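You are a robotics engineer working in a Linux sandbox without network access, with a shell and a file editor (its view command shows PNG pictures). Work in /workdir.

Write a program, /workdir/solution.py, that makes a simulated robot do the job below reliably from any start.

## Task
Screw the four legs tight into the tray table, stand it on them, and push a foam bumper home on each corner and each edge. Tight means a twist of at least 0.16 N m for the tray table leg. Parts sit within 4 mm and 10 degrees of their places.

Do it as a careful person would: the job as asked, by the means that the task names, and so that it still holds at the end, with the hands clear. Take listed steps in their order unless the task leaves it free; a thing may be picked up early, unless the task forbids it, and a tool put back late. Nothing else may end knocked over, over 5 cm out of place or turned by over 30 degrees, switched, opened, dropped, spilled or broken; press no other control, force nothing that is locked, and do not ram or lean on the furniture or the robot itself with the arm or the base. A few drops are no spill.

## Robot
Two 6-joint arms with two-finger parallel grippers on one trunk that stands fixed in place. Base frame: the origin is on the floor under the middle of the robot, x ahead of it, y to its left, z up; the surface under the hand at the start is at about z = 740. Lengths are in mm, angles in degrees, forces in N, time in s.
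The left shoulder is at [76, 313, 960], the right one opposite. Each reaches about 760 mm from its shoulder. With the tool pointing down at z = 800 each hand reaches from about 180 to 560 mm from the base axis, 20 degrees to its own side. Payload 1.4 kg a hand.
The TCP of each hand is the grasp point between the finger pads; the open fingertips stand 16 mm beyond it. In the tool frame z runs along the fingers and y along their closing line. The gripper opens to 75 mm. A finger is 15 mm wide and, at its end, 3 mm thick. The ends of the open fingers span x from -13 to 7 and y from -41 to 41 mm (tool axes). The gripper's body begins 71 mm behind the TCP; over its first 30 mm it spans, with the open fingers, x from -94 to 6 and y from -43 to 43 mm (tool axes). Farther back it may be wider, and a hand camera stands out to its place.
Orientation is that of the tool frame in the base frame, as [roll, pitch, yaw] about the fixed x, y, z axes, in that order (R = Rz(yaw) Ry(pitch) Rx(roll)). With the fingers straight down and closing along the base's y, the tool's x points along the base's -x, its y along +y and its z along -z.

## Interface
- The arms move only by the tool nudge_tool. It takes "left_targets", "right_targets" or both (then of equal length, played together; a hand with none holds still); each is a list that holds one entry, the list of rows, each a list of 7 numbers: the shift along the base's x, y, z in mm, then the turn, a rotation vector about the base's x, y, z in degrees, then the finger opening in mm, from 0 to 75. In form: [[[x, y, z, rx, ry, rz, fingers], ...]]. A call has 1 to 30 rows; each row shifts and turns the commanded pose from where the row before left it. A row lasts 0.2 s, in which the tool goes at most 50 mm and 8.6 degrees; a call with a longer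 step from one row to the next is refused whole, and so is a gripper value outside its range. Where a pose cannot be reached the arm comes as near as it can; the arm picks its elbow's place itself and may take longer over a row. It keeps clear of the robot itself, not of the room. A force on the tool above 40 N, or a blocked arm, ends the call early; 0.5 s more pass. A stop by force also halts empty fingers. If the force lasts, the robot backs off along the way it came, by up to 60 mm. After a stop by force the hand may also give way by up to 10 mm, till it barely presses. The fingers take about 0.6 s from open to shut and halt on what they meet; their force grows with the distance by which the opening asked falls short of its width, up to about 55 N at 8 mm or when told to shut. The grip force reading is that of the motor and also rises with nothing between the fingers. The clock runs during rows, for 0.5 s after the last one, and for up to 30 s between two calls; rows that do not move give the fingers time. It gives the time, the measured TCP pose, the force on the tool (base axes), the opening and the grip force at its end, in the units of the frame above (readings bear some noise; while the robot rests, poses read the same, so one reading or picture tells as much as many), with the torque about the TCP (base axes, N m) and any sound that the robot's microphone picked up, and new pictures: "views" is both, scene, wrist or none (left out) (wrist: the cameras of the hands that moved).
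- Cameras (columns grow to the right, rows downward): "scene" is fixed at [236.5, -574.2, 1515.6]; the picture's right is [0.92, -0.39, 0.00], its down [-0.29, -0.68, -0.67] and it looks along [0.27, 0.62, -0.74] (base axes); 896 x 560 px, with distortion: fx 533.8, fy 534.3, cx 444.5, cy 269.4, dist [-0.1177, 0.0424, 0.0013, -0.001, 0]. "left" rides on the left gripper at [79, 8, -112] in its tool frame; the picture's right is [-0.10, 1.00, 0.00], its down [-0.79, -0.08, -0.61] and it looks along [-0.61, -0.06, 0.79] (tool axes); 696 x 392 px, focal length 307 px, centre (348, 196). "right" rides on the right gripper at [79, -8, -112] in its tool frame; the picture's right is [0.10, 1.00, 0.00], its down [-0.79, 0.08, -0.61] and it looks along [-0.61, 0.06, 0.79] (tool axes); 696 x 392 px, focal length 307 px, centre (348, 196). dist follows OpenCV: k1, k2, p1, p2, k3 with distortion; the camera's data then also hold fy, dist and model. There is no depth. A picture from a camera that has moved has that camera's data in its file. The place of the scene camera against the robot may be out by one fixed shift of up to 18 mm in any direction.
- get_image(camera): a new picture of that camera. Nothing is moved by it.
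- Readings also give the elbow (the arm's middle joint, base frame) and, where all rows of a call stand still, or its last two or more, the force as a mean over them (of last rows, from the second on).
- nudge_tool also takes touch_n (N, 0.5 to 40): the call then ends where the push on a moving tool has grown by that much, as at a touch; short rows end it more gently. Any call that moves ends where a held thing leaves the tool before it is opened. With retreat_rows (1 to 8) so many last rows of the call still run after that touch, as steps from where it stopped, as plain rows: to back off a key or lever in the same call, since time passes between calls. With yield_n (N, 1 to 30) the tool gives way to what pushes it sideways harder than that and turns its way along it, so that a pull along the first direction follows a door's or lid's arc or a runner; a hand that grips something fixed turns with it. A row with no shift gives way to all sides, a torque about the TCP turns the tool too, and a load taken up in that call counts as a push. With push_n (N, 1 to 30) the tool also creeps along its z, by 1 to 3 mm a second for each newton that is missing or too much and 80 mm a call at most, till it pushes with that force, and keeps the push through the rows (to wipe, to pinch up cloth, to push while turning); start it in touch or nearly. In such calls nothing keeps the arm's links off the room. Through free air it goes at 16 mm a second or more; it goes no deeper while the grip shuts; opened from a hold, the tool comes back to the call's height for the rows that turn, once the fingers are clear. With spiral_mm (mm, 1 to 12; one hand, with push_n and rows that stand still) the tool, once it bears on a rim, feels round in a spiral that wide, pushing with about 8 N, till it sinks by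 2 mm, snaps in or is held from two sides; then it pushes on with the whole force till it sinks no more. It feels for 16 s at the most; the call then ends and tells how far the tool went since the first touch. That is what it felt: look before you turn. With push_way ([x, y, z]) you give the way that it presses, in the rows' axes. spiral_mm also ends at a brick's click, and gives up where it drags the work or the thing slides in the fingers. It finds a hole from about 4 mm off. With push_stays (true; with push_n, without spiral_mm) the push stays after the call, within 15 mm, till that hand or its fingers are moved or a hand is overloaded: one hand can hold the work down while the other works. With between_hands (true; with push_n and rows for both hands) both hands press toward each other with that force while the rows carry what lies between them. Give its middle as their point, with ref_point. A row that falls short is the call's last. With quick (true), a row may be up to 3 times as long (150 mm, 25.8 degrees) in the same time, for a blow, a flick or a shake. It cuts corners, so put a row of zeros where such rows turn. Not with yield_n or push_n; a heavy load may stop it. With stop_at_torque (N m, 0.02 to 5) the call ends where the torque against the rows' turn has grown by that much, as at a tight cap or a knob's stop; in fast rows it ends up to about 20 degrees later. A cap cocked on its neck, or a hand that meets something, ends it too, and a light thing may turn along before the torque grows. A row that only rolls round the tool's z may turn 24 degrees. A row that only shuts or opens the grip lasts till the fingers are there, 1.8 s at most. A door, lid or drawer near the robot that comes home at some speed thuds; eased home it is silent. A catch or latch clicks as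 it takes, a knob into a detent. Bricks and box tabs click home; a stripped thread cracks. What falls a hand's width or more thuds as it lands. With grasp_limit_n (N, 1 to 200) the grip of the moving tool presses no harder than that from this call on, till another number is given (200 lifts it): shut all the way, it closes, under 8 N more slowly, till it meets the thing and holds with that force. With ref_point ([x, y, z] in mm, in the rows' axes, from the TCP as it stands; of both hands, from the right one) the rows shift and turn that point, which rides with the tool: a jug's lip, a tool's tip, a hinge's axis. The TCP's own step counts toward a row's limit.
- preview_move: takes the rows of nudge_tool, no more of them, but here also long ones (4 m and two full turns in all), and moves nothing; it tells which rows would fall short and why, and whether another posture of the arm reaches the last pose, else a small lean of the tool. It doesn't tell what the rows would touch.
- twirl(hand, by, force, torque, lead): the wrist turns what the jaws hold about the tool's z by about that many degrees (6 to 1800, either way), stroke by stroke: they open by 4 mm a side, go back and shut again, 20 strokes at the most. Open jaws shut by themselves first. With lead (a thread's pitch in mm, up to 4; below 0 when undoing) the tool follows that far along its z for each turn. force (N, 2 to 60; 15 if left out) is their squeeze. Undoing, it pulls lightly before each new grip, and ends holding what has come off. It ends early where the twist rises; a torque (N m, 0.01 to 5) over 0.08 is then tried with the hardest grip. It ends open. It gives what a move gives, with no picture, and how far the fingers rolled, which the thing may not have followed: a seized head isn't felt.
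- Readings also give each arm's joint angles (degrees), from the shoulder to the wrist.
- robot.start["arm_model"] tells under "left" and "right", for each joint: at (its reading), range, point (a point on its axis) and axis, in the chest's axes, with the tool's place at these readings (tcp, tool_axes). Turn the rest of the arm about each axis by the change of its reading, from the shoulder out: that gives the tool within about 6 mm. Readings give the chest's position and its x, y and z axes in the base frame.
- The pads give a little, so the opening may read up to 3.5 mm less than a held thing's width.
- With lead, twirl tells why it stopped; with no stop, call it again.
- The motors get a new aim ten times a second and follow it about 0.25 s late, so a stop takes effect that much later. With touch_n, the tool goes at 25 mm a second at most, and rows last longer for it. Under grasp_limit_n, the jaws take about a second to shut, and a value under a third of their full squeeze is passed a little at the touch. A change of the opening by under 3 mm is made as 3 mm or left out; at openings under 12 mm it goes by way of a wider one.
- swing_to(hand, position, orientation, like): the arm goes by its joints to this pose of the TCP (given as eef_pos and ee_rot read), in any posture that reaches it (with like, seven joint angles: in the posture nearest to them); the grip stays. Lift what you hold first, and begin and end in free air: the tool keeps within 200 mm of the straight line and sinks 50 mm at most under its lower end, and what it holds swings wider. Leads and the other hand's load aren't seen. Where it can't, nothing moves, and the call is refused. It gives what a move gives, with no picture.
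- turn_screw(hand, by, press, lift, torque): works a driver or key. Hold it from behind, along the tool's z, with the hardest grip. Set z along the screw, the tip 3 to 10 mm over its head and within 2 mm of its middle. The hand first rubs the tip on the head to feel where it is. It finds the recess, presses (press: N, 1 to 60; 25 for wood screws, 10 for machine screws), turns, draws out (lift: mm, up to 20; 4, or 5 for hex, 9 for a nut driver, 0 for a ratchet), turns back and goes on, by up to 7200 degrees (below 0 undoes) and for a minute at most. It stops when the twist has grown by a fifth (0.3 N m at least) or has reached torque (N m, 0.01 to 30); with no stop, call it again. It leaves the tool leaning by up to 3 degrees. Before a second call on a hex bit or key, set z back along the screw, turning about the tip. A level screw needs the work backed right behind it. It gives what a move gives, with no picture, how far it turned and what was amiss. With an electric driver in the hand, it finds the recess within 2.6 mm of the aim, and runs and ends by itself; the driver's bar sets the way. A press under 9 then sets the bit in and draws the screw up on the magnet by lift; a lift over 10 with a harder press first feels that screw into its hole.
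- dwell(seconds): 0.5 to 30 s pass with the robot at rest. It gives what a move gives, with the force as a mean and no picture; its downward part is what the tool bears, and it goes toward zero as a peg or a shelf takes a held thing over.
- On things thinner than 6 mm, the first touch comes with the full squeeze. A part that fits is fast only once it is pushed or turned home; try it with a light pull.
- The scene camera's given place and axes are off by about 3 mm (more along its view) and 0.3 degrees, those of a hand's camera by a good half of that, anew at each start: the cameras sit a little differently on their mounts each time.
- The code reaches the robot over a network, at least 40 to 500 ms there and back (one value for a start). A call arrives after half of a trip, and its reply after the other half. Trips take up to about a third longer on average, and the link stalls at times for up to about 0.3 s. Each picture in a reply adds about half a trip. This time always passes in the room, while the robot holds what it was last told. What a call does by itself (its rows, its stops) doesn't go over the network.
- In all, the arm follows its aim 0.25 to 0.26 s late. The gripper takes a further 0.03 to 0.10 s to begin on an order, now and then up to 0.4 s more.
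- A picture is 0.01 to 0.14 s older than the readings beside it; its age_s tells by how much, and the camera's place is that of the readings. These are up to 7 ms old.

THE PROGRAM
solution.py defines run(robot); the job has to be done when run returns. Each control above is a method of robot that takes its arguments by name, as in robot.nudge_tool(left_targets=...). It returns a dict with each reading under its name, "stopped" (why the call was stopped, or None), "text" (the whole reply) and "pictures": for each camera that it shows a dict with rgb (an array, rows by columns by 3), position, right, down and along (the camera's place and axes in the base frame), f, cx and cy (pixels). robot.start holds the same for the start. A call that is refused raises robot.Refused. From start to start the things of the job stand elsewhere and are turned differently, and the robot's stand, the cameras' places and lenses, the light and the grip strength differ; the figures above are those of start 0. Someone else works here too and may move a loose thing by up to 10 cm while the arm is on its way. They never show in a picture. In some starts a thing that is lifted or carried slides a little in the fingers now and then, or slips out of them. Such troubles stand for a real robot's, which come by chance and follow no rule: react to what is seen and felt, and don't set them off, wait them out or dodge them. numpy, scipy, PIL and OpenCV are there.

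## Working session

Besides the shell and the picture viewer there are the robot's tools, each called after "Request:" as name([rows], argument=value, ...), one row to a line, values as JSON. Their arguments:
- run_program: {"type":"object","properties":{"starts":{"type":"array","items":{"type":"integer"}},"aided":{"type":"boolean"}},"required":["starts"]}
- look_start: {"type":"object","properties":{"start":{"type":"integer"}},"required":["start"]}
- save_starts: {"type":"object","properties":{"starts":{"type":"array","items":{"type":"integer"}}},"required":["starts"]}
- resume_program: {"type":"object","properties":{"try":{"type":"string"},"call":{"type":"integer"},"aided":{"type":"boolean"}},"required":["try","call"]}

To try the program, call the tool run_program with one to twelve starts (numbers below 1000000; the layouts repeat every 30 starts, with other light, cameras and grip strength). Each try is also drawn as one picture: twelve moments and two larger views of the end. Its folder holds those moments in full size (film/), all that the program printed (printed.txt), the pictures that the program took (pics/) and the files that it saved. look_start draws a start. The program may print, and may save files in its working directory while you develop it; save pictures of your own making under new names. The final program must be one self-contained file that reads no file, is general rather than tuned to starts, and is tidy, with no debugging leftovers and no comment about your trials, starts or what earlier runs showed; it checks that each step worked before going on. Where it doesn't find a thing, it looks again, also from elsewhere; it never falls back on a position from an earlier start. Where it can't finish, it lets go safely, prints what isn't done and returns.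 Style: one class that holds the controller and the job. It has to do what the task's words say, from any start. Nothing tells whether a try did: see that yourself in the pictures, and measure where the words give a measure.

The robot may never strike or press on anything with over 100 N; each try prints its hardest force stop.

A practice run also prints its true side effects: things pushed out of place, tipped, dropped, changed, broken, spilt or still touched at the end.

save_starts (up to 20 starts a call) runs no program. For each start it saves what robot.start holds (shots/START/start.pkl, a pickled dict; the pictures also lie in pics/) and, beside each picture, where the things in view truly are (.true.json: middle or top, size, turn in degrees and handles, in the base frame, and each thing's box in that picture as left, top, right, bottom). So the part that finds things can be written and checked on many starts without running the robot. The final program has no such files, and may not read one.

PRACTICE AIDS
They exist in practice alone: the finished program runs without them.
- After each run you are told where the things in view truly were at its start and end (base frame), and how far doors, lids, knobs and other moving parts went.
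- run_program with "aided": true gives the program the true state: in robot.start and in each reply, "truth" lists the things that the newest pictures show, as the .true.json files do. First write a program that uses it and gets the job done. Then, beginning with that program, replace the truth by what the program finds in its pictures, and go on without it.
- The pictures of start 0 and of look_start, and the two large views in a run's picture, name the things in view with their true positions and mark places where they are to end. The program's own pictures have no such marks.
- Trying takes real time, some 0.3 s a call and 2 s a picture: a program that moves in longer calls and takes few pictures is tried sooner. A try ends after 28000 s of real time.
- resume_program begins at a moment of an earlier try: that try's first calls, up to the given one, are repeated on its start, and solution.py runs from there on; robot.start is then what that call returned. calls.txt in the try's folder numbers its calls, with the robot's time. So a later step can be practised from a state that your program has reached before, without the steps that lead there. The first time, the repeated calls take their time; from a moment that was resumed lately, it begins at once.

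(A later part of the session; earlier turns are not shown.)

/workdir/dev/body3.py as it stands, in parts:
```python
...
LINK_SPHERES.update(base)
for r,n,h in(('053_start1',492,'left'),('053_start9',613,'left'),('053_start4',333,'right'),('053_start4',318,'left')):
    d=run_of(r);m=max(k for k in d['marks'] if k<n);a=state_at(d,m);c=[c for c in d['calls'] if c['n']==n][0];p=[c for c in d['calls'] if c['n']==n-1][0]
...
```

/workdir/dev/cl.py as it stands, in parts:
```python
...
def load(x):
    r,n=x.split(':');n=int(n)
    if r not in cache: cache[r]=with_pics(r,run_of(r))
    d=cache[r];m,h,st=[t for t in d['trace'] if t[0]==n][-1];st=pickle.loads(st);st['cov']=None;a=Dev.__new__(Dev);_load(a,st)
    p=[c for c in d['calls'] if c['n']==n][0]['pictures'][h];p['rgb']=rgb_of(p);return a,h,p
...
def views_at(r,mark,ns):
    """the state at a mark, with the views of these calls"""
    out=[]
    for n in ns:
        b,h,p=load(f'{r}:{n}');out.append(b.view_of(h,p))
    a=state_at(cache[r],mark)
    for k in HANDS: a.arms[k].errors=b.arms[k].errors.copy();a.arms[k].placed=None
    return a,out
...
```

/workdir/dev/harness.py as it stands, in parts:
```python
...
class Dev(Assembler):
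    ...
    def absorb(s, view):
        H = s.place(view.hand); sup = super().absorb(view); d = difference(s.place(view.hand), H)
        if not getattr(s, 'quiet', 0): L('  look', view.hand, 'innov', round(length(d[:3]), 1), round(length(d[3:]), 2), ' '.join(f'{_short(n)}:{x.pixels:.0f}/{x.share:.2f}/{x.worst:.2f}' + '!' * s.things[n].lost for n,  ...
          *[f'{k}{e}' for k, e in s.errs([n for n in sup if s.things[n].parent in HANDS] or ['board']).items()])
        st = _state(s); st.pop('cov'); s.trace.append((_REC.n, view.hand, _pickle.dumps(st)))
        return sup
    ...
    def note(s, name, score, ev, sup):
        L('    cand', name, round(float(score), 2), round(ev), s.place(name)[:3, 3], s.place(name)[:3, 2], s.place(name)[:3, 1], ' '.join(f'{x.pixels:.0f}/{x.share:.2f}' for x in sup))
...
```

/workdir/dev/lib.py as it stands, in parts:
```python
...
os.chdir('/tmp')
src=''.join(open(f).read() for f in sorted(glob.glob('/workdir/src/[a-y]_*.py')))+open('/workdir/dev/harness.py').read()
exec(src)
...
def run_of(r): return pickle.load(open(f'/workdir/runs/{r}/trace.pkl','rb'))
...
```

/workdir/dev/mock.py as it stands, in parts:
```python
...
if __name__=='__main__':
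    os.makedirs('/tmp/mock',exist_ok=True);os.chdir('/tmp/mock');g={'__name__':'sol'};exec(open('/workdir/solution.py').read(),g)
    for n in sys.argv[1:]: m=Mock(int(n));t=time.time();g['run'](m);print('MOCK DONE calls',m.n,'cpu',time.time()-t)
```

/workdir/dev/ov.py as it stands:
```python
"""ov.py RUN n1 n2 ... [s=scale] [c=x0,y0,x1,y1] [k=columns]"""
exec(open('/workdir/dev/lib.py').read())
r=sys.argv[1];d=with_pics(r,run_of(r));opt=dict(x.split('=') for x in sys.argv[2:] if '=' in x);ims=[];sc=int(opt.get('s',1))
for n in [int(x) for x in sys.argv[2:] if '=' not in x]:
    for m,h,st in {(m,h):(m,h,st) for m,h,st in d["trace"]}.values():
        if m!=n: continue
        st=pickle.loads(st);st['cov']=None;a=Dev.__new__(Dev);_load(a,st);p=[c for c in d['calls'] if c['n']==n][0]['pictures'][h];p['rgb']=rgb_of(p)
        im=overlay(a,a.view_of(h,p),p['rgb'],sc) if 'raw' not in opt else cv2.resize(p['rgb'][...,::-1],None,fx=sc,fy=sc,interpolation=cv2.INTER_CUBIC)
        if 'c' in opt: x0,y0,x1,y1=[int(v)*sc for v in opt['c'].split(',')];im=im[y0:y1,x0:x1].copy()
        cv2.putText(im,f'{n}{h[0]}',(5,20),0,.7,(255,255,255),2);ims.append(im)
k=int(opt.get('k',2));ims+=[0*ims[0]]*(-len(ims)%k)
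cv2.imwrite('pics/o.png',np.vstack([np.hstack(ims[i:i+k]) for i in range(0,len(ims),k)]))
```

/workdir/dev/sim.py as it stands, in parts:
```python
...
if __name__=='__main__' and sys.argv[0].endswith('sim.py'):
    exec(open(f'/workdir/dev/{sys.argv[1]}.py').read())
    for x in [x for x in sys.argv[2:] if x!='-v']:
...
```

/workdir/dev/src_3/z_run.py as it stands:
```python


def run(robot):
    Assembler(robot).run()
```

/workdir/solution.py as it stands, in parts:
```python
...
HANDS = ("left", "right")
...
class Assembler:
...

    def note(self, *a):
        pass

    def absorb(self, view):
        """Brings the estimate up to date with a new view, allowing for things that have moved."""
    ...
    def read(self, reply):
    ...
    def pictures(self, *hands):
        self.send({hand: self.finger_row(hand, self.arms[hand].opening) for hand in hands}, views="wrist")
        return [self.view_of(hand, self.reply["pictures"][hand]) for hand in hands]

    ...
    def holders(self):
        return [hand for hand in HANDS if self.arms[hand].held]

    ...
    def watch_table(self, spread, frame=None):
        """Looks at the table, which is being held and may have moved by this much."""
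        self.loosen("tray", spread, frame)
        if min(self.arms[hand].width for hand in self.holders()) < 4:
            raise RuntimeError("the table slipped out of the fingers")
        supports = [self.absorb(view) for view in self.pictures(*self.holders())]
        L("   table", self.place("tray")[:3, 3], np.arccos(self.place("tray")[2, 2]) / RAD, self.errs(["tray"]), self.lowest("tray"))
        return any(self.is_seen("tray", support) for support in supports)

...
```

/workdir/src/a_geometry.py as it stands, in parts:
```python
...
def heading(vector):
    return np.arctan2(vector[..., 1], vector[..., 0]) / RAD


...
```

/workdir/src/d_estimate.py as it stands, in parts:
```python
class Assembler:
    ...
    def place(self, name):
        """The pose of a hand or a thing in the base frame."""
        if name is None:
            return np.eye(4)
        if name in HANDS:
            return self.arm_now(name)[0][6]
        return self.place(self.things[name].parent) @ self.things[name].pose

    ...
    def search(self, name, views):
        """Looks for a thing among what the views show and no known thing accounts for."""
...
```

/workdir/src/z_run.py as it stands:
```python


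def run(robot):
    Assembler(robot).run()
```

```bash
cd /workdir && cat src/g_legs.py
```

```text
    # -------------------------------------------------------------------------------------- legs

    def leg_grasps(self, name):
        """Grasps across a leg from all sides but below, in its frame, with their costs."""
        turns = spin(2, self.random.uniform(0, 360, 8000)) @ spin(1, self.random.uniform(0, 360, 8000))
        poses = self.place(name) @ turns
        turns = turns[(poses[:, 2, 2] < -0.3) & (np.abs(poses[:, 2, 1]) < 0.7)].repeat(8, 0)
        along = self.random.uniform(-52, 52, len(turns))
        grasps = shift(0, 0, along) @ turns
        depth = self.off_the_ground(name, grasps, GRASP_OPENING)
        behind = (LEG_HALF + along * np.sign(turns[:, 2, 2])) * np.abs(turns[:, 2, 2]) - depth
        costs = depth / 8 + 4 * (self.place(name) @ turns)[:, 2, 1] ** 2 + (along / 52) ** 4
        keep = (depth < 12) & (behind < 50)
        return (grasps @ shift(0, 0, -depth))[keep], costs[keep]

    def top_grasp(self, hand, name):
        """The best grasp from above on the foot of a standing leg, or None."""
        grasps = shift(0, 0, LEG_HALF - TOP_GRIP) @ pointing_down(np.arange(0, 360, 7.5))
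        costs = self.feasible(hand, (self.place(name) @ grasps)[:, None] @ WITHDRAWING, 0, LEG_OPENING, [name])
        return grasps[np.argmin(costs)] if np.isfinite(costs.min()) else None

    def stand_up(self, name, hand):
        """Stands a leg on its bored end near this hand, or lays it so that this can be done next."""
        grasps, costs = self.leg_grasps(name)
        turns = spin(2, np.arange(0, 360, 15))
        moves = self.moves[name] = self.moves[name] + 1
        spots = self.resting_places(name, shift(0, 0, [LEG_HALF]), 28 if moves < 3 else 18)
        distance = length((spots[:, :3, 3] - BASE[hand])[:, :2])
        spots, distance = (part[(distance > 260) & (distance < 480)] for part in (spots, distance))
        plan = self.plan_move(name, HANDS, grasps, costs + 3 * grasps[:, 2, 2] + 3, GRASP_OPENING,
                              (spots[:, None] @ turns).reshape(-1, 4, 4),
                              np.repeat(np.maximum(distance - 430, 0) / 30, len(turns)))
        if plan is None or plan.cost > 6 + 3 * moves:
            lying = self.resting_places(name, turns @ shift(0, 0, 15) @ spin(1, 90.9), 14)
            outward = (lying[:, :3, 3] - BASE["left"]) * [1, 1, 0]
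            wishes = 3 * (1 + (unit(outward) * lying[:, :3, 2]).sum(1)) + np.abs(length(outward) - 430) / 60
            rolled = (lying[:, None] @ turns).reshape(-1, 4, 4)
            plan = self.plan_move(name, HANDS, grasps, costs, GRASP_OPENING, rolled,
                                  wishes.repeat(len(turns))) or plan
        if plan is None:
            return False
        self.pick_up(plan.hand, name, plan.grasp, GRASP_OPENING, 30)
        self.set_down(plan.hand, plan.target, GRASP_OPENING)
        return True

    def rake(self, name):
        """Rolls a leg that lies out of reach toward the robot, under the flat of a finger."""
        leg, plans = self.place(name), []
        turn, lean, roll, rolled, along = grid(np.arange(-40, 41, 10), (50, 55, 60), (-90, 90),
                                               (15, 25, 35, 45, 55), (-20, 0, 20))
        for hand in HANDS:
            away = unit(np.cross(leg[:3, 2], Z))
            away *= np.sign(away @ (leg[:3, 3] - BASE[hand]))
            tips = leg[:3, 3] + np.outer(along, leg[:3, 2]) + np.outer(rolled, away) + 40 * Z
            poses = shift(*tips.T) @ pointing_down(heading(away) + turn, lean) @ spin(2, roll) @ shift(0, 0, -16)
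            for _ in range(6):
                poses = shift(0, 0, -gap_to_kind("leg", inverse(leg) @ poses, 0)) @ poses
            stroke = np.outer(2 * rolled + 10, 0.09 * Z - away)
            ways = np.stack([shift(*share * stroke.T) @ shift(0, 0, up) @ poses for share, up in
                             ((0, 30), (0, 10), (0, 0), (0, 0), (0.5, 0), (1, 0), (1.1, 25))], 1)
            costs = self.feasible(hand, ways, (turn / 25) ** 2 + np.abs(along) / 20 - rolled / 6, 0, [name])
            plans.append((costs.min(), hand, ways[np.argmin(costs)], rolled[np.argmin(costs)] * away))
        cost, hand, way, rolled = min(plans, key=lambda plan: plan[0])
        if not np.isfinite(cost):
            return False
        self.arms[hand].opening = 0.0
        self.travel(hand, self.joints_for(hand, way[0]), hold=2)
        self.look(hand)
        self.exert({hand: (way[1:], np.outer([0, 0, 1, 1, 1, 0], -2 * Z))}, 0.25, least=np.array([1, 1, 3, 1, 1, 3]))
        self.things[name].pose = shift(*-rolled) @ leg
        self.loosen(name, (12, 5, 1, 0, 0, 5))
        return True

    def stud(self, index):
        return carry(self.place("tray"), STUDS)[index]

    def over_stud(self, hand, index, height, rolls):
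        """Tool poses that point down at a stud from this height, at these rolls about it."""
        stud = self.stud(index)
        return shift(*stud + height * Z) @ pointing_down(heading(stud - BASE[hand]) + rolls)

    def bore(self, name, index):
        """Where the bored end of a leg is, as seen from the foot of a stud."""
        return (self.place(name) @ shift(0, 0, -LEG_HALF))[:3, 3] - self.stud(index)

    def set_on_stud(self, hand, name, index):
        """Takes a standing leg by its foot and taps it down on a stud till it slips over."""
        def lowered_to(height):
            poses = self.holding(hand, shift(*self.stud(index)) @ shift(0, 0, LEG_HALF + np.asarray(height)))
            turn = heading(self.stud(index) - BASE[hand]) + 70 - heading(-poses[..., :3, 0])
            return shift(*self.stud(index)) @ spin(2, turn) @ shift(*-self.stud(index)) @ poses

        self.pick_up(hand, name, self.top_grasp(hand, name), LEG_OPENING, 29)
        self.travel(hand, self.joints_for(hand, lowered_to(34)), hold=2)
        rings = [(0, 4), (1.4, 6), (2.7, 10)]
        for rings in (rings[:2], rings):
            self.check_hold(hand)
            correction, way = np.zeros(3), lowered_to([36, 36, 27, 18, 8.5])
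            for spot in (radius * spin(2, 360 * i / count)[:3, 0] for radius, count in rings for i in range(count)):
                path = self.joints_for(hand, shift(*spot + correction) @ way)
                path[:, 4:], path[:2, 0] = self.arms[hand].aim[4:], path[:2, 0] + [-1.2, -0.6]
                self.drive({hand: path}, 0.22, 1, {hand: 0})
                miss = self.bore(name, index)
                if miss[2] < 12.5:
                    self.glide(hand, shift(0, 0, 1 - miss[2]) @ self.place(hand), 0.2, 1)
                    if self.bore(name, index)[2] < 10:
                        self.seat(name, index, shift(*STUDS[index] + (LEG_HALF + 5) * Z))
                        self.things[name].turned = 0
                        return
                correction[:2] += 0.8 * np.clip(spot - miss, -6, 6)[:2]
            self.glide(hand, lowered_to(28), 0.3)
        raise RuntimeError(f"the {name} didn't find its stud")

    def seat(self, name, index, pose, spread=(0.3, 0.3, 1.5, 0.3, 0.3, 0.3)):
        """From now on a part has this pose on the tray."""
        self.put(name, self.place("tray") @ pose, np.zeros(6))
        thing = self.things[name]
        thing.pose, thing.parent, thing.seat = pose, "tray", index
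        self.loosen(name, spread)

    def twist_felt(self, hand):
        return self.reply[hand + "_ft_torque"][2]

    def screw_in(self, hand, name):
        """Turns a leg down its stud, the last of it in small steps, till it bears well over the twist asked."""
        leg = self.things[name]

        def turning(first, last, height=-1.5):
            return self.over_stud(hand, leg.seat, 2 * LEG_HALF - TOP_GRIP + 2 + height,
                                  np.linspace(first, last, int(abs(last - first) / 8) + 2)[1:])

        rolls = np.arange(110, -111, -5.0)
        rolls = rolls[slack(self.joints_for(hand, self.over_stud(hand, leg.seat, 110, rolls))) > 2]
        if len(rolls) < 18:
            raise RuntimeError(f"the {name} is out of reach")
        self.park(OTHER[hand])
        roll = wrapped(heading(-self.place(hand)[:3, 0]) - heading(self.stud(leg.seat) - BASE[hand]))
        self.clasp(hand, name, 29, 28)
        twist = 0
        for step in range(90):
            if roll - rolls[-1] < 12:
                self.glide(hand, turning(roll, rolls[0], 1), 2.2, 1, fingers=(LEG_OPENING, 0))
                roll = rolls[0]
                if abs(self.arms[hand].width - 28) > 4:
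                    self.things[name].lost = leg.turned < 300
                    raise RuntimeError(f"the {hand} hand lost the {name}")
            turn = min(max(THREAD - 35 - leg.turned, 5 if twist > 0.12 else 11), roll - rolls[-1])
            leg = self.things[name]
            leg.turned, roll = leg.turned + turn, roll - turn
            self.exert({hand: (turning(roll + turn, roll), np.zeros(3))}, 2 if turn > 12 else 0.7)
            twist = self.twist_felt(hand)
            if twist > 0.33 and turn < 12:
                self.seat(name, leg.seat, shift(*STUDS[leg.seat] + (LEG_HALF + 0.3) * Z))
                self.done.add(name)
                break
            if twist > 0.2 and turn >= 12:
                leg.turned = max(leg.turned, THREAD)
        self.release(hand, LEG_OPENING)
        self.loosen("tray", (3, 3, 0, 0, 0, 1.5))

    def reachable_studs(self, motion=np.eye(4)):
        """For each stud its nearer hand, and how far beyond that hand's reach it lies."""
        studs = carry(motion @ self.place("tray"), STUDS)
        distances = np.array([length((studs - BASE[hand])[..., :2]) for hand in HANDS])
        return distances.argmin(0), np.maximum(distances.min(0) - 462, 0)

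    def next_leg_step(self):
        """Does whatever brings the legs nearer to being tight on their studs."""
        nearer, beyond = self.reachable_studs()
        for name in LEGS:
            index = self.things[name].seat
            if index is not None and name not in self.done:
                hand = HANDS[nearer[index]]
                self.reach(hand, name, self.top_grasp(hand, name), LEG_OPENING)
                return self.screw_in(hand, name)
        taken = [self.things[name].seat for name in LEGS]
        loose = [name for name in LEGS if self.things[name].seat is None and self.is_known(name)]
        studs = sorted((index for index in range(4) if index not in taken and beyond[index] == 0),
                       key=lambda index: (-nearer[index], -self.stud(index)[0]))
        if not studs:
            return self.shift_tray()
        for index in studs:
            hand = HANDS[nearer[index]]
            for name in loose:
                if self.place(name)[2, 2] > 0.97 and self.top_grasp(hand, name) is not None:
                    self.set_on_stud(hand, name, index)
                    return self.screw_in(hand, name)
        slab = placed_spheres(self.place("tray"), SHAPES["tray"].spheres)
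        loose.sort(key=lambda name: self.place(name)[0, 3] / 3 + between(self.spheres_of([name]), slab))
        for name in loose:
            self.confirm(name)
            if self.stand_up(name, HANDS[nearer[studs[0]]]):
                return None
        for name in loose:
            if self.rake(name):
                return None
        raise RuntimeError("no loose leg is within reach")

    # ------------------------------------------------------------------------ moving the whole tray

    def table_parts(self):
        return ["tray"] + self.riders("tray")

    def plan_both_hands(self, parts, ways, costs, motions):
        """The best ways, one for each hand, on which the hands hold two parts of the table and keep apart."""
        options = []
        for hand, name in zip(HANDS, parts):
            others = [part for part in self.table_parts() if part != name]
            totals = self.feasible(hand, ways[hand], costs[hand], LEG_OPENING, [name], 3, carried=(others, motions))
            best = np.argsort(totals)[:min(24, np.isfinite(totals).sum())]
            if not len(best):
                return None
            spheres = self.spheres_at(hand, self.joints_for(hand, ways[hand][best]), LEG_OPENING)
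            options.append((best, totals[best], spheres[..., SPARSE, :]))
        (left, left_costs, left_spheres), (right, right_costs, right_spheres) = options
        gaps = between(left_spheres[:, None], right_spheres[None]).min(-1)
        totals = np.where(gaps > ARM_GAP + 6, left_costs[:, None] + right_costs + 80 / np.maximum(gaps, 1), np.inf)
        i, j = np.unravel_index(np.argmin(totals), totals.shape)
        if not np.isfinite(totals[i, j]):
            return None
        return SimpleNamespace(parts=parts, motions=motions, cost=totals[i, j],
                               ways={"left": ways["left"][left[i]], "right": ways["right"][right[j]]})

    def take_table(self, plan, squeeze):
        """Each hand grips a leg or a stud; the first two poses of its way lead in to the grasp."""
        grasps = {hand: inverse(self.place(name)) @ plan.ways[hand][1] for hand, name in zip(HANDS, plan.parts)}
        for hand, name in zip(HANDS, plan.parts):
            self.reach(hand, name, grasps[hand], LEG_OPENING, inverse(plan.ways[hand][1]) @ plan.ways[hand][0])
            self.clasp(hand, name, 29 if name in LEGS else 8, squeeze)

    def shift_tray(self):
        """Slides the tray by two legs or studs to where the free studs are in reach and it lies across."""
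        tray, board = self.place("tray"), self.place("board")
        taken = [self.things[name].seat for name in LEGS]
        skew = wrapped(90 - heading(tray[:3, 0]), 180)
        turns = np.r_[skew * np.array([0, 0.33, 0.67, 1]), skew - 180 * np.sign(skew)]
        x, y, turn = grid(np.arange(max(board[0, 3] - 130, 330), 440, 15), board[1, 3] + np.arange(-120, 121, 15), turns)
        share = np.linspace(0, 1, 7)
        motions = (shift(np.outer(x - tray[0, 3], share), np.outer(y - tray[1, 3], share), 0) @ shift(*tray[:3, 3])
                   @ spin(2, np.outer(turn, share)) @ shift(*-tray[:3, 3]))
        free = [index for index in range(4) if index not in taken]
        beyond = self.reachable_studs(shift(8, 0, 0) @ motions[:, -1])[1][:, free]
        rim = np.concatenate([block(np.linspace(-153, 153, 14), (-103, 103), [6]),
                              block((-153, 153), np.linspace(-103, 103, 10), [6])])
        rim = placed_spheres(motions[:, 1:] @ tray, np.c_[rim, np.full(len(rim), 12)])
        gaps = self.gap_from([name for name in self.things if name not in self.table_parts()], rim).min(-1)
        costs = ((beyond > 0).sum(1) * 3 + beyond.sum(1) / 20 + np.abs(wrapped(turn - skew, 180)) / 8
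                 + np.maximum(12 - gaps, 0) / 4 + length(np.c_[x - tray[0, 3], y - tray[1, 3]]) / 100)
        yaw, lean = grid(np.arange(0, 360, 15), np.arange(-30, 51, 10))
        on_leg, on_stud = pointing_down(yaw, lean), pointing_down(yaw, lean) @ shift(-2, 0, -12)
        on_stud = shift(0, 0, 2.5 - tip_height(on_stud, 0)) @ on_stud
        handles = [(name, shift(*self.stud(self.things[name].seat) + (2 * LEG_HALF - TOP_GRIP) * Z) @ on_leg)
                   for name in LEGS if name in self.done]
        handles += [("tray", shift(*self.stud(index)) @ on_stud) for index in free]
        pairs = sorted(((left, right) for left in handles for right in handles if left is not right),
                       key=lambda pair: sum(length((grasps[0, :3, 3] - BASE[hand])[:2]) ** 2
                                            for hand, (_, grasps) in zip(HANDS, pair)))[:4]
        order = np.argsort(costs + self.random.uniform(0, 0.5, len(costs)))
        for goal in np.r_[order[:4], order[4:200:10]]:
            steps = np.concatenate([motions[goal, :1], motions[goal], motions[goal, -1:]])
            for pair in pairs:
                ways = {hand: steps @ grasps[:, None] for hand, (_, grasps) in zip(HANDS, pair)}
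                for way in ways.values():
                    way[:, [0, -1]] = way[:, [0, -1]] @ WITHDRAWING[1]
                plan = self.plan_both_hands([name for name, _ in pair], ways,
                                            dict.fromkeys(HANDS, np.abs(lean) / 25), steps)
                if plan:
                    return self.drag(plan)
        raise RuntimeError("the tray can't be slid into reach")

    def drag(self, plan):
        """Slides the tray along with both hands, pulling as hard as its friction asks."""
        self.take_table(plan, 10)
        motions = plan.motions[1:-1]
        tray, starts = self.place("tray"), np.array([self.place(hand)[:3, 3] for hand in HANDS])
        corners = carry(motions @ tray, block((-120, 120), (-85, 85), [0]))
        rubbing = unit(np.diff(corners, axis=0)) * TRAY_FRICTION / 4
        grips = carry(motions[1:], starts)
        span, middle = grips[:, 0] - grips[:, 1], grips.mean(1, keepdims=True)
        couple = np.cross(np.cross(corners[1:] - middle, rubbing).sum(1) * Z, span) / length(span)[:, None] ** 2
        self.exert({hand: (motions[1:] @ self.place(hand), rubbing.sum(1) / 2 + SIDE[hand] * couple)
                    for hand in HANDS}, 0.3, 2)
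        self.relax(*HANDS)
        ends = np.array([self.place(hand)[:3, 3] for hand in HANDS])
        turn = spin(2, heading(ends[0] - ends[1]) - heading(starts[0] - starts[1]))
        self.things["tray"].pose = shift(*ends.mean(0)[:2], 0) @ turn @ shift(*-starts.mean(0)[:2], 0) @ tray
        self.loosen("tray", (5, 5, 0, 0, 0, 2.5))
        for hand in HANDS:
            self.release(hand, LEG_OPENING + 10)
        self.confirm("tray")
```

```bash
cd /workdir && cat > build.py <<'EOF'
"""build.py [final | MAIN [run call]]"""
import sys,glob,pickle,zlib,base64,re
src=''.join(open(f).read() for f in sorted(glob.glob('/workdir/src/[a-y]_*.py')))
if sys.argv[1]=='final':
    src=src.replace('    def note(self, *a):\n        pass\n\n','')
    src=re.sub(r'(?m)^ *(L\(|self\.show\(|self\.mark\(|self\.note\().*\n','',src)
    src=re.sub(r'(?m)^( *)for hand in (hands|HANDS):\n(?=\n|(?!\1 ))','',src)
    src=src.replace('        supports = [self.absorb(view) for view in self.pictures(*self.holders())]\n','        supports = [self.absorb(view) for view in self.pictures(*self.holders())]\n')
    src+=open('/workdir/src/z_run.py').read()
else:
    src+=open('/workdir/dev/harness.py').read()+open(f'/workdir/dev/{sys.argv[1]}.py').read()
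    if len(sys.argv)>2:
        n=int(sys.argv[3]);m=pickle.load(open(f'/workdir/runs/{sys.argv[2]}/trace.pkl','rb'))['marks'][n]
        src+=f'\nRESUME=({n},{base64.b64encode(zlib.compress(m))!r})\n'
compile(src,'solution.py','exec');open('/workdir/solution.py','w').write(src);print(len(src.split('\n')),'lines')
EOF
python3 build.py final; python3 -m pyflakes solution.py 2>&1 | head; grep -n "truth\| L(" solution.py; awk 'length>120{print FILENAME": "FNR": "length}' solution.py; cat /tmp/simall.out
```

```text
2722 lines
python3.13: No module named pyflakes
solution.py: 751: 127
solution.py: 1493: 121
solution.py: 2075: 121
solution.py: 2344: 121
solution.py: 2383: 125
solution.py: 2393: 121
solution.py: 2503: 126
solution.py: 2615: 122
```

```bash
cd /workdir && sleep 150; cat /tmp/simall.out; ls -la /tmp/sim/[0-5].txt; cat dev/cl.py; cat dev/lib.py
```

```text
== 0 calls 507 pics 122 t 1267 cpu 56 | rake 1 drag 1 picks 22 | The table is assembled. 
== 1 calls 473 pics 114 t 1191 cpu 44 | rake 0 drag 1 picks 20 | The table is assembled. 
== 2 calls 475 pics 114 t 1194 cpu 44 | rake 0 drag 0 picks 21 | The table is assembled. 
== 3 calls 490 pics 118 t 1233 cpu 60 | rake 0 drag 1 picks 22 | The table is assembled. 
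== 4 calls 523 pics 124 t 1317 cpu 68 | rake 0 drag 1 picks 24 | The table is assembled. 
== 5 calls 456 pics 109 t 1164 cpu 46 | rake 0 drag 0 picks 20 | The table is assembled. 
-rw-r--r-- 1 agent agent 13991 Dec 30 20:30 /tmp/sim/0.txt
-rw-r--r-- 1 agent agent 13307 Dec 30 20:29 /tmp/sim/1.txt
-rw-r--r-- 1 agent agent 13479 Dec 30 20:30 /tmp/sim/2.txt
-rw-r--r-- 1 agent agent 14098 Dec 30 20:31 /tmp/sim/3.txt
-rw-r--r-- 1 agent agent 14735 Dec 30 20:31 /tmp/sim/4.txt
-rw-r--r-- 1 agent agent 13367 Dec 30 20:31 /tmp/sim/5.txt
"""cl.py RUN:n ... class maps"""
exec(open('/workdir/dev/lib.py').read())
PAL=np.array([[200,200,200],[200,90,30],[90,220,90],[0,200,255],[0,60,220],[40,40,40],[120,0,120]],np.uint8)
cache={}
def load(x):
    r,n=x.split(':');n=int(n)
    if r not in cache: cache[r]=with_pics(r,run_of(r))
    d=cache[r];m,h,st=[t for t in d['trace'] if t[0]==n][-1];st=pickle.loads(st);st['cov']=None;a=Dev.__new__(Dev);_load(a,st)
    p=[c for c in d['calls'] if c['n']==n][0]['pictures'][h];p['rgb']=rgb_of(p);return a,h,p
if sys.argv[0].endswith('cl.py'):
    ims=[]
    for x in sys.argv[1:]:
        a,h,p=load(x);v=a.view_of(h,p);ims.append(np.hstack([p['rgb'][...,::-1],PAL[v.colours]]))
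    cv2.imwrite('pics/o.png',cv2.resize(np.vstack(ims),None,fx=.7,fy=.7,interpolation=cv2.INTER_AREA))
def views_at(r,mark,ns):
    """the state at a mark, with the views of these calls"""
    out=[]
    for n in ns:
        b,h,p=load(f'{r}:{n}');out.append(b.view_of(h,p))
    a=state_at(cache[r],mark)
    for k in HANDS: a.arms[k].errors=b.arms[k].errors.copy();a.arms[k].placed=None
    return a,out
_REC=SimpleNamespace(n=0,t=0,truth=None)
import sys,pickle,json,time,glob,os
os.chdir('/tmp')
src=''.join(open(f).read() for f in sorted(glob.glob('/workdir/src/[a-y]_*.py')))+open('/workdir/dev/harness.py').read()
exec(src)
os.chdir('/workdir')
def L(*a): 
    if VERB: print(*a)
VERB=False
def run_of(r): return pickle.load(open(f'/workdir/runs/{r}/trace.pkl','rb'))
def with_pics(r,d):
    files=sorted(glob.glob(f'/workdir/runs/{r}/pics/*_*.png'),key=lambda f:int(os.path.basename(f).split('_')[0]))
    byhand={h:[f for f in files if f.endswith(h+'.png') and not os.path.basename(f).startswith('000')] for h in HANDS+('scene',)}
    for c in d['calls'][::-1]:
        for h,p in c['pictures'].items():
            if byhand[h]: p['file']=byhand[h].pop()
    return d
def rgb_of(p): return cv2.imread(p['file'])[...,::-1].copy()
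class Replay:
    class Refused(Exception): pass
    def __init__(s,r):
        s.d=with_pics(r,run_of(r));s.start=s.d['start'];s.i=0
    def __getattr__(s,name):
        def call(**k):
            c=dict(s.d['calls'][s.i]);s.i+=1
            assert c['call'][0]==name
            c['pictures']={h:dict(p,rgb=rgb_of(p)) for h,p in c['pictures'].items()}
            return c
        return call
def state_at(d,n,pick=None):
    a=Dev.__new__(Dev);a.views=[];a.trace=[];a.marks={};_load(a,pickle.loads(d['marks'][n]));return a
def all_truth(d,upto=10**9):
    T={}
    for c in [d['start']]+[c for c in d['calls'] if c['n']<=upto]:
        for t in c.get('truth') or []: T[t['name'],tuple(np.round(np.array(t['centre'])/8))]=t
    return list(T.values())
def compare(a,T):
    B=[t for t in T if 'board' in t['name']][0];b=a.place('board');Bt=shift(*B['centre'][:2],746)@spin(2,wrapped(B['yaw']+90,180));out=[]
    for n in PARTS+['leaflet']:
        if n not in a.things or a.things[n].lost: out.append(f'{_short(n)}:MISSING');continue
        k=a.things[n].kind;M=Bt@inverse(b)@a.place(n);c=_centre(k,M)
        if k=='leaflet': c=M[:3,3]+[0,0,133]
        TT=[t for t in T if t['name']==_NAMES.get(k,'tray table leaflet')]
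        if not TT: continue
        t=min(TT,key=lambda t:length(c-t['centre']));e=c-t['centre']
        if k=='leg':
            tilt=np.degrees(np.arccos(M[2,2]));ang=wrapped(heading(M[:3,2])-t['yaw']+90) if 10<t['tilt']<170 else 0
            out.append(f"{_short(n)}:{e[0]:.0f},{e[1]:.0f},{e[2]:.0f}/{tilt-t['tilt']:.0f}")
        elif k in('long bumper','short bumper'):
            if length(e)>2.5 or M[1,1]<.99: out.append(f"{_short(n)}:{e.round(0)} slot {M[:3,1].round(1)}")
        elif length(e)>(2.5 if k!='leaflet' else 12): out.append(f"{_short(n)}:{e.round(0)}")
    return ' '.join(out)+f" board {(b[:2,3]-Bt[:2,3]).round(0)}"
def overlay(a,view,rgb,sc=2):
    im=cv2.resize(np.clip(rgb[...,::-1]*1.2,0,255).astype(np.uint8),None,fx=sc,fy=sc,interpolation=cv2.INTER_CUBIC)
    cam=a.camera(view.hand)
    for name,(P,n,col,sp,by) in a.outlines(view,[k for k,t in a.things.items() if not t.lost]).items():
        px=project(view,cam,carry(a.drawn(name),P));d,f=find_edges(view,px,n,col,by,np.full(len(P),2.6))
        for u,ok in zip(px,f&(np.abs(d)<1.6)): cv2.circle(im,(int((u[0]+.5)*sc),int((u[1]+.5)*sc)),1,(0,255,0) if ok else (0,0,255),-1)
    return im
```

```bash
cd /workdir && cat > dev/x.py <<'EOF'
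exec(open('/workdir/dev/lib.py').read())
out=[]
for r in sorted(glob.glob('/workdir/runs/053_*')):
    r=os.path.basename(r);d=run_of(r)
    sts=[(n,pickle.loads(m)) for n,m in d['marks'].items()]+[(n,pickle.loads(m)) for n,h,m in d['trace']]
    for n,st in sts:
        for h,a in st['arms'].items():
            if not np.any(a['load']):
                e=np.abs(a['aim']-a['joints'])
                if e.max()>7: out.append((r,n,h,e.round(0)))
seen=set()
for o in out:
    k=(o[0],o[2],tuple(o[3]))
    if k not in seen: print(*o)
    seen.add(k)
EOF
python3 dev/x.py | head -40
cat > dev/x2.py <<'EOF'
exec(open('/workdir/dev/cl.py').read().replace("sys.argv[0].endswith('cl.py')","False"))
VERB=True
for r,mark,lo,hi in (('053_start2',None,503,536),('053_start9',None,626,657)):
    d=run_of(r);ns=[t[0] for t in d['trace'] if lo<=t[0]<=hi];ns=sorted(set(ns));mark=max(m for m in d['marks'] if m<=lo)
    print(r,ns,mark)
    a,vs=views_at(r,mark,ns[:3]);a.random=np.random.default_rng(0)
    print('before',a.place('tray')[:3,3],heading(a.place('tray')[:3,0]),[ (t['centre'],t['yaw']) for c in d['calls'] if c['n']==ns[1] for t in c.get('truth') or [] if 'top' in t['name']])
    t=time.time();a.search('tray',vs);print(time.time()-t)
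EOF
python3 dev/x2.py 2>&1 | cut -c1-200
```

```text
053_start0 356 left [0. 4. 9. 4. 0. 0.]
053_start0 619 left [0. 1. 6. 9. 0. 0.]
053_start1 513 right [ 0.  5. 10.  7.  1.  0.]
053_start2 456 right [0. 2. 7. 7. 0. 0.]
053_start2 527 right [ 6. 10. 12.  4.  5.  7.]
053_start2 515 right [ 0.  5. 12.  7.  1.  1.]
053_start2 519 right [7. 3. 5. 2. 1. 6.]
053_start3 500 right [1. 2. 7. 7. 1. 1.]
053_start3 510 right [ 4.  7.  5. 12.  4. 11.]
053_start3 520 right [ 2.  6. 11. 10.  2.  2.]
053_start3 524 right [ 2.  5. 14. 12.  3.  4.]
053_start3 578 right [ 0. 10. 10.  5.  2.  9.]
053_start3 588 right [ 1. 12. 13.  7.  1.  9.]
053_start3 593 right [ 4. 15. 18.  5.  1. 19.]
053_start3 506 right [ 4.  7.  6. 13.  4. 10.]
053_start3 508 right [ 4.  7.  6. 12.  4. 11.]
053_start3 516 right [ 3.  5. 10. 10.  1.  4.]
053_start3 518 right [ 3.  7. 12. 12.  2.  2.]
053_start3 574 right [ 0. 10. 10.  4.  2.  8.]
053_start3 584 right [ 0. 10. 11.  5.  1.  9.]
053_start3 586 right [ 0. 12. 13.  6.  1.  9.]
053_start4 317 right [0. 6. 2. 8. 0. 0.]
053_start4 320 right [0. 6. 2. 9. 0. 0.]
053_start4 368 left [ 0. 20. 41. 22.  0.  0.]
053_start5 289 right [3. 7. 0. 7. 2. 3.]
053_start5 301 left [6. 0. 1. 7. 0. 0.]
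053_start5 292 right [3. 7. 1. 7. 2. 3.]
053_start7 419 right [0. 0. 0. 7. 0. 0.]
053_start2 [503, 506, 507, 513, 515, 517, 519, 521, 523, 525, 527, 531, 534, 536] 489
before [348.6 -29.5 883.7] 88.25191732492374 [([305.0, -41.0, 876.0], -84.0)]
  search tray False
0.34259915351867676
053_start9 [626, 628, 629, 634, 637, 639, 641, 643, 645, 647, 649, 651, 655, 657] 617
before [379.9  -1.6 884.1] -88.89395511187158 [([369.0, -51.0, 876.0], 94.0)]
  search tray False
0.08345413208007812
```

```bash
cd /workdir && cat src/b_pictures.py | sed -n 1,244p
```

```text
# ------------------------------------------------------------------------------------- pictures

# What the right camera sees of its own gripper, shut and open; the left one sees the mirror image.
GRIPPER_OUTLINES = (
    ([[347, 154], [352, 154], [352, 180], [350, 300], [472, 305], [480, 320], [492, 348],
      [480, 392], [275, 392], [258, 320], [272, 266], [334, 187]],
     [[263, 147], [270, 149], [270, 176], [252, 293], [335, 299], [341, 310], [340, 338],
      [330, 392], [160, 388], [102, 310], [143, 251], [237, 179]]),
    ([[347, 154], [348, 180], [348, 340], [400, 381], [435, 298], [427, 273], [365, 189], [352, 154]],
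     [[427, 161], [422, 180], [423, 340], [496, 383], [566, 305], [548, 280], [458, 198], [432, 161]]),
    ([[182, 329], [484, 344], [499, 392], [165, 392], [167, 367]],) * 2)


# For the colour that is expected (rows) and the colour that is seen (columns): whether an outline
# can be told between them, and how much it speaks for a thing being there.
BORDERS = np.array([[0, 0, 0, 0, 0, 0, 0],
                    [1, 0, 0, 0, 0, 0, 0],
                    [1, 1, 0, 1, 1, 1, 0],
                    [1, 1, 1, 0, 1, 1, 0],
                    [1, 1, 1, 1, 0, 1, 0],
                    [1, 1, 1, 1, 1, 0, 0]], bool)
WORTH = np.array([[0, 0, 0, 0, 0, 0, 0],
                  [-1.5, 1, 0.3, 0.3, 0.3, 0, 0],
                  [-1.5, -1.5, 1, -1.5, -0.3, -0.3, 0],
                  [-1.5, -1.5, 0, 1, 0.3, 0, 0],
                  [-1.5, -1.5, -0.3, -0.6, 1, -0.2, 0],
                  [-1.5, -1.5, -0.3, -1.5, -0.2, 1, 0]])


def chroma(rgb):
    """The logarithms of red and of blue over green, and the brightness."""
    smooth = cv2.GaussianBlur(rgb.astype(np.float32), (0, 0), 1.0) + 4
    return np.log(smooth[..., ::2] / smooth[..., 1:2]), smooth[..., 1]


def board_colour(rgb):
    """The chroma and brightness of the work board: the bluest of the large areas in view."""
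    tint, green = chroma(rgb)
    counts = np.histogram2d(*tint[green > 30].T, bins=120, range=((-0.6, 0.6),) * 2)[0]
    counts = ndimage.gaussian_filter(counts, 1.2)
    tops = (counts == ndimage.maximum_filter(counts, 5)) & (counts > 0.05 * counts.max())
    peaks = np.argwhere(tops) * 0.01 - 0.595
    peak = peaks[np.argmax(2 * peaks[:, 1] - peaks[:, 0])]
    return peak, np.median(green[length(tint - peak) < 0.04])


def classify(rgb, reference):
    tint, green = chroma(rgb)
    red, blue = np.moveaxis(tint - reference[0], -1, 0)
    colours = np.full(red.shape, PLAIN, np.uint8)
    colours[(green < 0.9 * reference[1]) & (blue > -0.2)] = DARK
    colours[(blue - red > -0.1) & (red < 0.05) & (red > -0.12)] = BLUE
    colours[(red < -0.15) & (blue < -0.08)] = FOAM
    wooden = (red - blue > 0.62) & (red > 0.11)
    colours[wooden] = WOOD
    colours[wooden & (red > 0.357) & (red > 0.15 - 0.33 * blue)] = LEG_WOOD
    return colours


def gripper_mask(hand, width, size):
    mask = np.zeros(size, np.uint8)
    for shut, wide in GRIPPER_OUTLINES:
        outline = np.array(shut) + np.subtract(wide, shut) * width / 75
        if hand == "left":
            outline[:, 0] = size[1] - 1 - outline[:, 0]
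        cv2.fillPoly(mask, [outline.round().astype(np.int32)], 1)
    return cv2.dilate(mask, np.ones((13, 13), np.uint8)) > 0


def project(view, camera, points):
    local = carry(inverse(camera), points)
    return view.focal * local[..., :2] / np.maximum(local[..., 2:], 1) + view.centre


def rays(view, camera, pixels):
    return np.c_[(pixels - view.centre) / view.focal, np.ones(len(pixels))] @ camera[:3, :3].T


def sample(image, pixels, smooth=True, border=0):
    """The image's values at any array of pixel positions."""
    flat = np.clip(pixels, -9, 9999).reshape(-1, 2).astype(np.float32)
    padded = np.concatenate([flat, np.zeros((-len(flat) % 1024 + 1024, 2), np.float32)])
    values = cv2.remap(image, padded.reshape(-1, 1024, 2), None,
                       cv2.INTER_LINEAR if smooth else cv2.INTER_NEAREST, borderValue=border)
    return values.reshape(len(padded), -1)[:len(flat)].reshape(pixels.shape[:-1] + image.shape[2:])


def colours_at(view, pixels):
    return sample(view.colours, pixels, smooth=False, border=HIDDEN)


def find_edges(view, pixels, normals, colours, beyond, reach):
    """How far along each normal its colour really ends, and whether such an end was found."""
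    span = int(reach.max()) + 4
    steps = np.arange(-span, span + 1.0)
    seen = colours_at(view, pixels[:, None] + normals[:, None] * steps[:, None])
    any_wood = np.isin(colours, (WOOD, LEG_WOOD)) & ~np.isin(beyond, (WOOD, LEG_WOOD))
    seen = np.where(any_wood[:, None] & np.isin(seen, (WOOD, LEG_WOOD)), colours[:, None], seen)
    inside = (seen == colours[:, None]).astype(float)
    outside = BORDERS[colours[:, None], seen]
    end = len(steps) - 4
    score = sum(inside[:, 4 - k:end - k] + outside[:, 4 + k:end + k] for k in (1, 2, 3)) / 6
    away = np.abs(steps[4:-4]) / reach[:, None]
    score[away > 1] = 0
    best = np.argmax(score - 0.15 * away, 1)
    found = score[np.arange(len(best)), best] > 0.8
    distance = steps[4:-4][best]
    for _ in range(2):
        across = distance[:, None] + np.arange(-3, 3.1, 0.5)
        shades = sample(view.shades, pixels[:, None] + normals[:, None] * across[..., None])
        beyond = shades[:, -2:].mean(1, keepdims=True)
        contrast = shades[:, :2].mean(1, keepdims=True) - beyond
        share = ((shades - beyond) * contrast).sum(2) / ((contrast ** 2).sum(2) + 1e-6)
        distance = distance + np.clip(share, 0, 1)[:, 2:-2].sum(1) / 2 - 2.25
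    return distance + EDGE_BIAS[colours], found


def entry_depth(piece, origin, directions):
    """How far along each ray it enters a convex piece; infinite where it misses."""
    depth = np.full(len(directions), np.inf)
    near = length(np.cross(unit(directions), piece.middle - origin)) < piece.radius
    if near.any():
        slope = directions[near] @ piece.planes[:, :3].T + 1e-12
        meets = -(piece.planes[:, :3] @ origin + piece.planes[:, 3]) / slope
        enter = np.where(slope < 0, meets, 0).max(1)
        depth[near] = np.where(enter < np.where(slope > 0, meets, np.inf).min(1), enter, np.inf)
    return depth


def silhouette(view, camera, shape, pose):
    """The points of a thing's outline: local place, image normal, colour, length in pixels."""
    samples, eye = shape.samples, inverse(pose) @ camera
    sight = eye[:3, 3] - samples[:, 0]
    facing = np.einsum("nkj,nj->nk", samples[:, 2:4], sight) > 0
    keep = (facing[:, 0] != facing[:, 1]) & (sight @ eye[:3, 2] < -25)
    points, along, outward = samples[keep, 0], samples[keep, 1], samples[keep, 4]
    colours = shape.colours[keep]
    pixels = project(view, eye, points)
    tangent = (project(view, eye, points + 0.01 * along) - pixels) * 100
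    normals = unit(tangent[:, ::-1] * [1, -1])
    normals *= np.sign(((project(view, eye, points + 0.01 * outward) - pixels) * normals).sum(1))[:, None]
    keep = ((colours_at(view, pixels + 3 * normals) != HIDDEN)
            & (colours_at(view, pixels - 3 * normals) != HIDDEN))
    return points[keep], normals[keep], colours[keep], np.minimum(length(tangent[keep]), 8)


def agreement(normals, spans, matched):
    """An outline's length in pixels, its matched share, and that share in the worst direction."""
    angle = np.arange(8) * np.pi / 8
    weights = spans[:, None] * (normals @ [np.cos(angle), np.sin(angle)]) ** 2
    return SimpleNamespace(pixels=spans.sum(), share=spans @ matched / spans.sum(),
                           worst=((matched @ weights + 6) / (weights.sum(0) + 6)).min())


def seeds(views, kind, height):
    """Spots over the desk where the views show a kind's main colour."""
    if kind.spacing > 24:
        spots = np.stack(grid(np.arange(280, 1000, 20), np.arange(-300, 400, 20)), -1)
        return np.c_[spots, np.full(len(spots), height)]
    cells = [np.zeros((0, 2))]
    for view in views:
        solid_colour = ndimage.binary_erosion(view.colours == kind.colours[0], iterations=2)
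        pixels = np.argwhere(solid_colour[::3, ::3])[:, ::-1] * 3.0
        directions, origin = rays(view, view.camera, pixels), view.camera[:3, 3]
        directions = directions[directions[:, 2] < -0.1]
        spots = (origin + directions * (height - origin[2]) / directions[:, 2:])[:, :2]
        cells.append(np.round(spots[(np.abs(spots - [560, 50]) < [440, 720]).all(1)] / kind.spacing))
    spots = np.unique(np.concatenate(cells), axis=0) * kind.spacing
    return np.c_[spots, np.full(len(spots), height)]


def match(views, kind, poses, strictness=1.0, every=1):
    """For each pose, how much the views speak for a thing of this kind there, and how much shows."""
    points, expected = carry(poses, kind.probes[:len(kind.probes) // every]), kind.probe_colours
    table = np.where(WORTH < 0, WORTH * strictness, WORTH).astype(np.float32)
    worth = count = 0
    for view in views:
        local = carry(inverse(view.camera), points.reshape(-1, 3)).reshape(points.shape).astype(np.float32)
        pixels = view.focal * local[..., :2] / np.maximum(local[..., 2:], 1) + view.centre.astype(np.float32)
        seen = colours_at(view, pixels)
        seen[(sample(view.depths, pixels / 4 - 0.375, smooth=False) < local[..., 2] - 8)
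             | (local[..., 2] < 20)] = HIDDEN
        worth = worth + table[expected[:seen.shape[-1]], seen].mean(-1)
        count = count + (seen != HIDDEN).mean(-1)
    return worth, count


def distinct(poses, scores, count, apart, is_round):
    """The indices of the best poses, with those left out that lie near a better one."""
    marks = np.concatenate([poses[:, :3, 3], 40 * poses[:, :3, 2 if is_round else 1]], -1)
    chosen, scores = [], scores.copy()
    while len(chosen) < count and np.isfinite(scores.max()):
        chosen.append(np.argmax(scores))
        scores[np.abs(marks - marks[chosen[-1]]).max(1) < apart] = -np.inf
    return chosen


def best_matches(views, kind, starts, spread, random):
    """Refines the most promising of the starting poses; gives a few of them with their scores."""
    def merit(poses, strictness, every=1):
        worth, shown = match(views, kind, poses, strictness, every)
        return worth / (shown + (1.5 if kind.spacing < 20 else 20))

    poses, is_round = starts, kind is SHAPES["leg"]
    scores = np.concatenate([merit(part, 0.4, 2) for part in np.array_split(starts, len(starts) // 3000 + 1)])
    for share, keep, count, strictness in ((1, 60, 30, 0.5), (1, 30, 50, 0.8), (0.7, 16, 70, 1),
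                                           (0.5, 8, 90, 1), (0.3, 6, 90, 1), (0.15, 4, 90, 1)):
        tries = np.repeat(poses[distinct(poses, scores, keep, 1.5 * kind.spacing, is_round), None], count, 1)
        steps = random.normal(size=tries.shape[:2] + (6,)) * spread * share
        steps[:, 0] = 0
        turns = Rotation.from_rotvec(steps[..., 3:].reshape(-1, 3), degrees=True).as_matrix()
        tries[..., :3, :3] = turns.reshape(-1, count, 3, 3) @ tries[..., :3, :3]
        tries[..., :3, 3] += steps[..., :3]
        scores = merit(tries, strictness)
        poses, scores = tries[np.arange(len(tries)), scores.argmax(1)], scores.max(1)
    chosen = distinct(poses, scores, 3, kind.spacing, is_round)
    poses = poses[[i for i in chosen if scores[i] > 0.7 * scores.max()]]
    worth, shown = match(views, kind, poses)
    return poses, worth / (shown + 0.4)


def slot_shadow(views, pose, half):
    """How deep a shadow runs along an edge bumper's slot side; middling where no view shows that side."""
    points = carry(pose, block(np.linspace(-0.85, 0.85, 15) * half, [FOAM_LIP - 2], np.linspace(-15, 15, 13)))
    points, depths = points.reshape(15, -1, 3), []
    for view in views:
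        pixels, sight = project(view, view.camera, points), view.camera[:3, 3] - points
        hidden = sample(view.depths, (pixels - 1.5) / 4, smooth=False) < -sight @ view.camera[:3, 2] - 12
        colours = colours_at(view, pixels)
        seen = ((unit(sight[:, 6]) @ pose[:3, 1] > 0.42) & ~hidden[:, 3:].any(1)
                & (colours == FOAM).any(1) & (colours != HIDDEN).all(1))
        if seen.sum() > 4:
            light = np.median(np.log(sample(view.light, pixels[seen]) + 4), 0)
            depths.append(max(min(light[:i].max(), light[i + 1:].max()) - light[i] for i in range(3, 11)))
    return np.mean(depths) if depths else 0.2


def slot_turned_right(views, pose, half):
    """An edge bumper's outline hardly tells where its slot is, but the shadow does; tells how clearly."""
    middle = shift(0, (FOAM_LIP - FOAM_BACK) / 2, 0)
    poses = pose @ middle @ spin(0, [0, 180, 90, 270]) @ inverse(middle)
    shadows = np.array([slot_shadow(views, turned, half) - 0.1 * abs(turned[2, 1]) for turned in poses])
    best = np.argmax(shadows)
    return poses[best], shadows[best] - shadows[best ^ 1] > 0.17
```

```bash
cd /workdir && python3 dev/ov.py 053_start2 503 506 507 513 s=0.8 k=2 >/dev/null; grep -n "SHAPES = " -A45 src/a_geometry.py | head -90
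```

```text
354:SHAPES = make_shapes()
355-PARTS = (["tray"] + [f"{kind} {i + 1}" for kind, count in
356-                     (("long bumper", 2), ("short bumper", 2), ("corner bumper", 4), ("leg", 4))
357-                     for i in range(count)])
358-EDGES, CORNERS, LEGS = PARTS[1:5], PARTS[5:9], PARTS[9:]
359-BUMPERS = CORNERS + EDGES
360-
361-
362-# The places of the bumpers in the tray's frame, the way each goes on, and the half turn that leaves it the same.
363-SEATS = {kind: spin(0, 180) @ shift(*np.transpose(spots), 0) @ spin(2, turns) for kind, spots, turns in (
364-    ("corner bumper", [(-165, -115), (165, -115), (165, 115), (-165, 115)], [0, 90, 180, 270]),
365-    ("long bumper", [(0, -115), (0, 115)], [0, 180]), ("short bumper", [(165, 0), (-165, 0)], [90, 270]))}
366-INWARD = {"corner bumper": unit(X + Y), "long bumper": Y, "short bumper": Y}
367-FLIPPED = {kind: motion(np.r_[0, 0, 0, 180 * way]) for kind, way in INWARD.items()}Traceback (most recent call last):
  File "/workdir/dev/ov.py", line 3, in <module>
    r=sys.argv[1];d=with_pics(r,run_of(r));opt=dict(x.split('=') for x in sys.argv[2:] if '=' in x);ims=[];sc=int(opt.get('s',1))
                                                                                                              ~~~^^^^^^^^^^^^^^^^
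ValueError: invalid literal for int() with base 10: '0.8'
```

```bash
cd /workdir && python3 dev/ov.py 053_start2 503 506 507 513 s=1 k=2 >/dev/null; sed -n 290,354p src/a_geometry.py
```

```text
    seen = [piece for piece in pieces if piece.colour != PLAIN]
    samples = np.concatenate([piece.samples for piece in seen])
    colours = np.concatenate([[piece.colour] * len(piece.samples) for piece in seen])
    inside = samples[:, 0] - samples[:, 4] * spacing / 4
    if spacing > 30:
        inside[::2] = 0.7 * inside[::2] + 0.3 * inside.mean(0)
    chosen, distance = [], length(inside)
    for _ in range(56):
        chosen.append(np.argmax(distance))
        distance = np.minimum(distance, length(inside - inside[chosen[-1]]))
    spheres = []
    for part in solids:
        radius = max(part.half.min(), 12 if part.half.max() > 12 else 0)
        centres = block(*(np.linspace(-1, 1, int(np.ceil(span / radius * 1.6)) + 1) * span
                          for span in np.maximum(part.half - radius - 2, 0)))
        spheres.append(np.c_[carry(part.frame, centres), np.full(len(centres), radius + 2)])
    return SimpleNamespace(pieces=pieces, samples=samples, colours=colours, solids=solids,
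                           probes=inside[chosen], probe_colours=colours[chosen], rests=rests,
                           spheres=np.concatenate(spheres or [np.zeros((0, 4))]), spacing=spacing)


def make_shapes():
    across, tall, wide = (-FOAM_BACK, FOAM_LIP), (-FOAM_HALF, FOAM_HALF), (-LEG_RADIUS, LEG_RADIUS)
    flat, on_back = shift(0, 0, FOAM_HALF), shift(0, 0, FOAM_BACK) @ spin(0, 90)
    shapes = {}
    for kind, half in (("long bumper", 113), ("short bumper", 63)):
        shapes[kind] = shape([convex(piece, FOAM) for piece in foam_pieces(half)],
                             [solid((-half, half), across, tall)],
                             [flat, on_back, shift(0, 0, FOAM_LIP) @ spin(0, -90)])
    arm = foam_pieces(49, True)
    shapes["corner bumper"] = shape(
        [convex(piece, FOAM) for piece in arm + [piece[:, [1, 0, 2]] for piece in arm]],
        [solid((-FOAM_BACK, 49), across, tall), solid(across, (-FOAM_BACK, 49), tall)],
        [flat, on_back, shift(0, 0, 47) @ spin(0, -90) @ spin(2, 45)], spacing=8)
    shapes["leg"] = shape(
        [convex(drum((LEG_RADIUS, FOOT_RADIUS), (-LEG_HALF, 53)), LEG_WOOD),
         convex(drum((FOOT_RADIUS + 0.2, FOOT_RADIUS, FOOT_RADIUS - 1.2), (53, 63.8, LEG_HALF)), DARK)],
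        [solid(wide, wide, (-LEG_HALF, LEG_HALF), True)],
        [shift(0, 0, 14) @ spin(0, 90), shift(0, 0, 30) @ spin(0, 70), shift(0, 0, 30) @ spin(0, 110),
         shift(0, 0, LEG_HALF), shift(0, 0, LEG_HALF) @ spin(0, 180)])
    slab = np.concatenate([block((-165, 165), (-115, 115), (-4, 4)),
                           block((-163.2, 163.2), (-113.2, 113.2), (-6, 6))])
    shapes["tray"] = shape(
        [convex(slab, WOOD)] + [convex(drum([PLATE_RADIUS] * 2, (6, 7), stud), PLAIN) for stud in STUDS]
        + [plate_rim(stud) for stud in STUDS],
        [solid((-165, 165), (-115, 115), (-6, 6))]
        + [solid((x - 4, x + 4), (y - 4, y + 4), (z, z + STUD_LENGTH), True) for x, y, z in STUDS],
        [shift(0, 0, 6), *rolling(shift(0, 0, BOARD_TOP), [ON_EDGE, 180, -ON_EDGE])], spacing=22)
    for rest in shapes["tray"].rests[1:]:
        rest[:3, 3] = (rest[2, 3] - BOARD_TOP) * Z
    shapes["board"] = shape([convex(block((-175, 175), (-420, 420), (-6, 0)), BLUE)], [],
                            [np.eye(4)], spacing=40)
    sheet = shift(-96, 0, DESK - BOARD_TOP) @ spin(1, 26.8)
    drawings = ([(193, 193), (155, 224), (76, 193), (113, 163)], [(47, 90), (16, 108), (-46, 84), (-22, 63)],
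                [(-85, 100), (-185, 100), (-185, 32), (-85, 32)])
    shapes["leaflet"] = shape(
        [convex(carry(sheet, block((0.5, 1), (-210, 210), (0, 297))), PLAIN)]
        + [convex(carry(sheet, np.array([(x, y, z) for x in (0, 0.3) for y, z in drawing])), WOOD)
           for drawing in drawings],
        [solid((-2, 70), (-211, 211), (-40, 298), frame=sheet), solid((-20, 0), (-225, 225), (70, 315), frame=sheet)],
        [np.eye(4)], spacing=25)
    return shapes


SHAPES = make_shapes()
```

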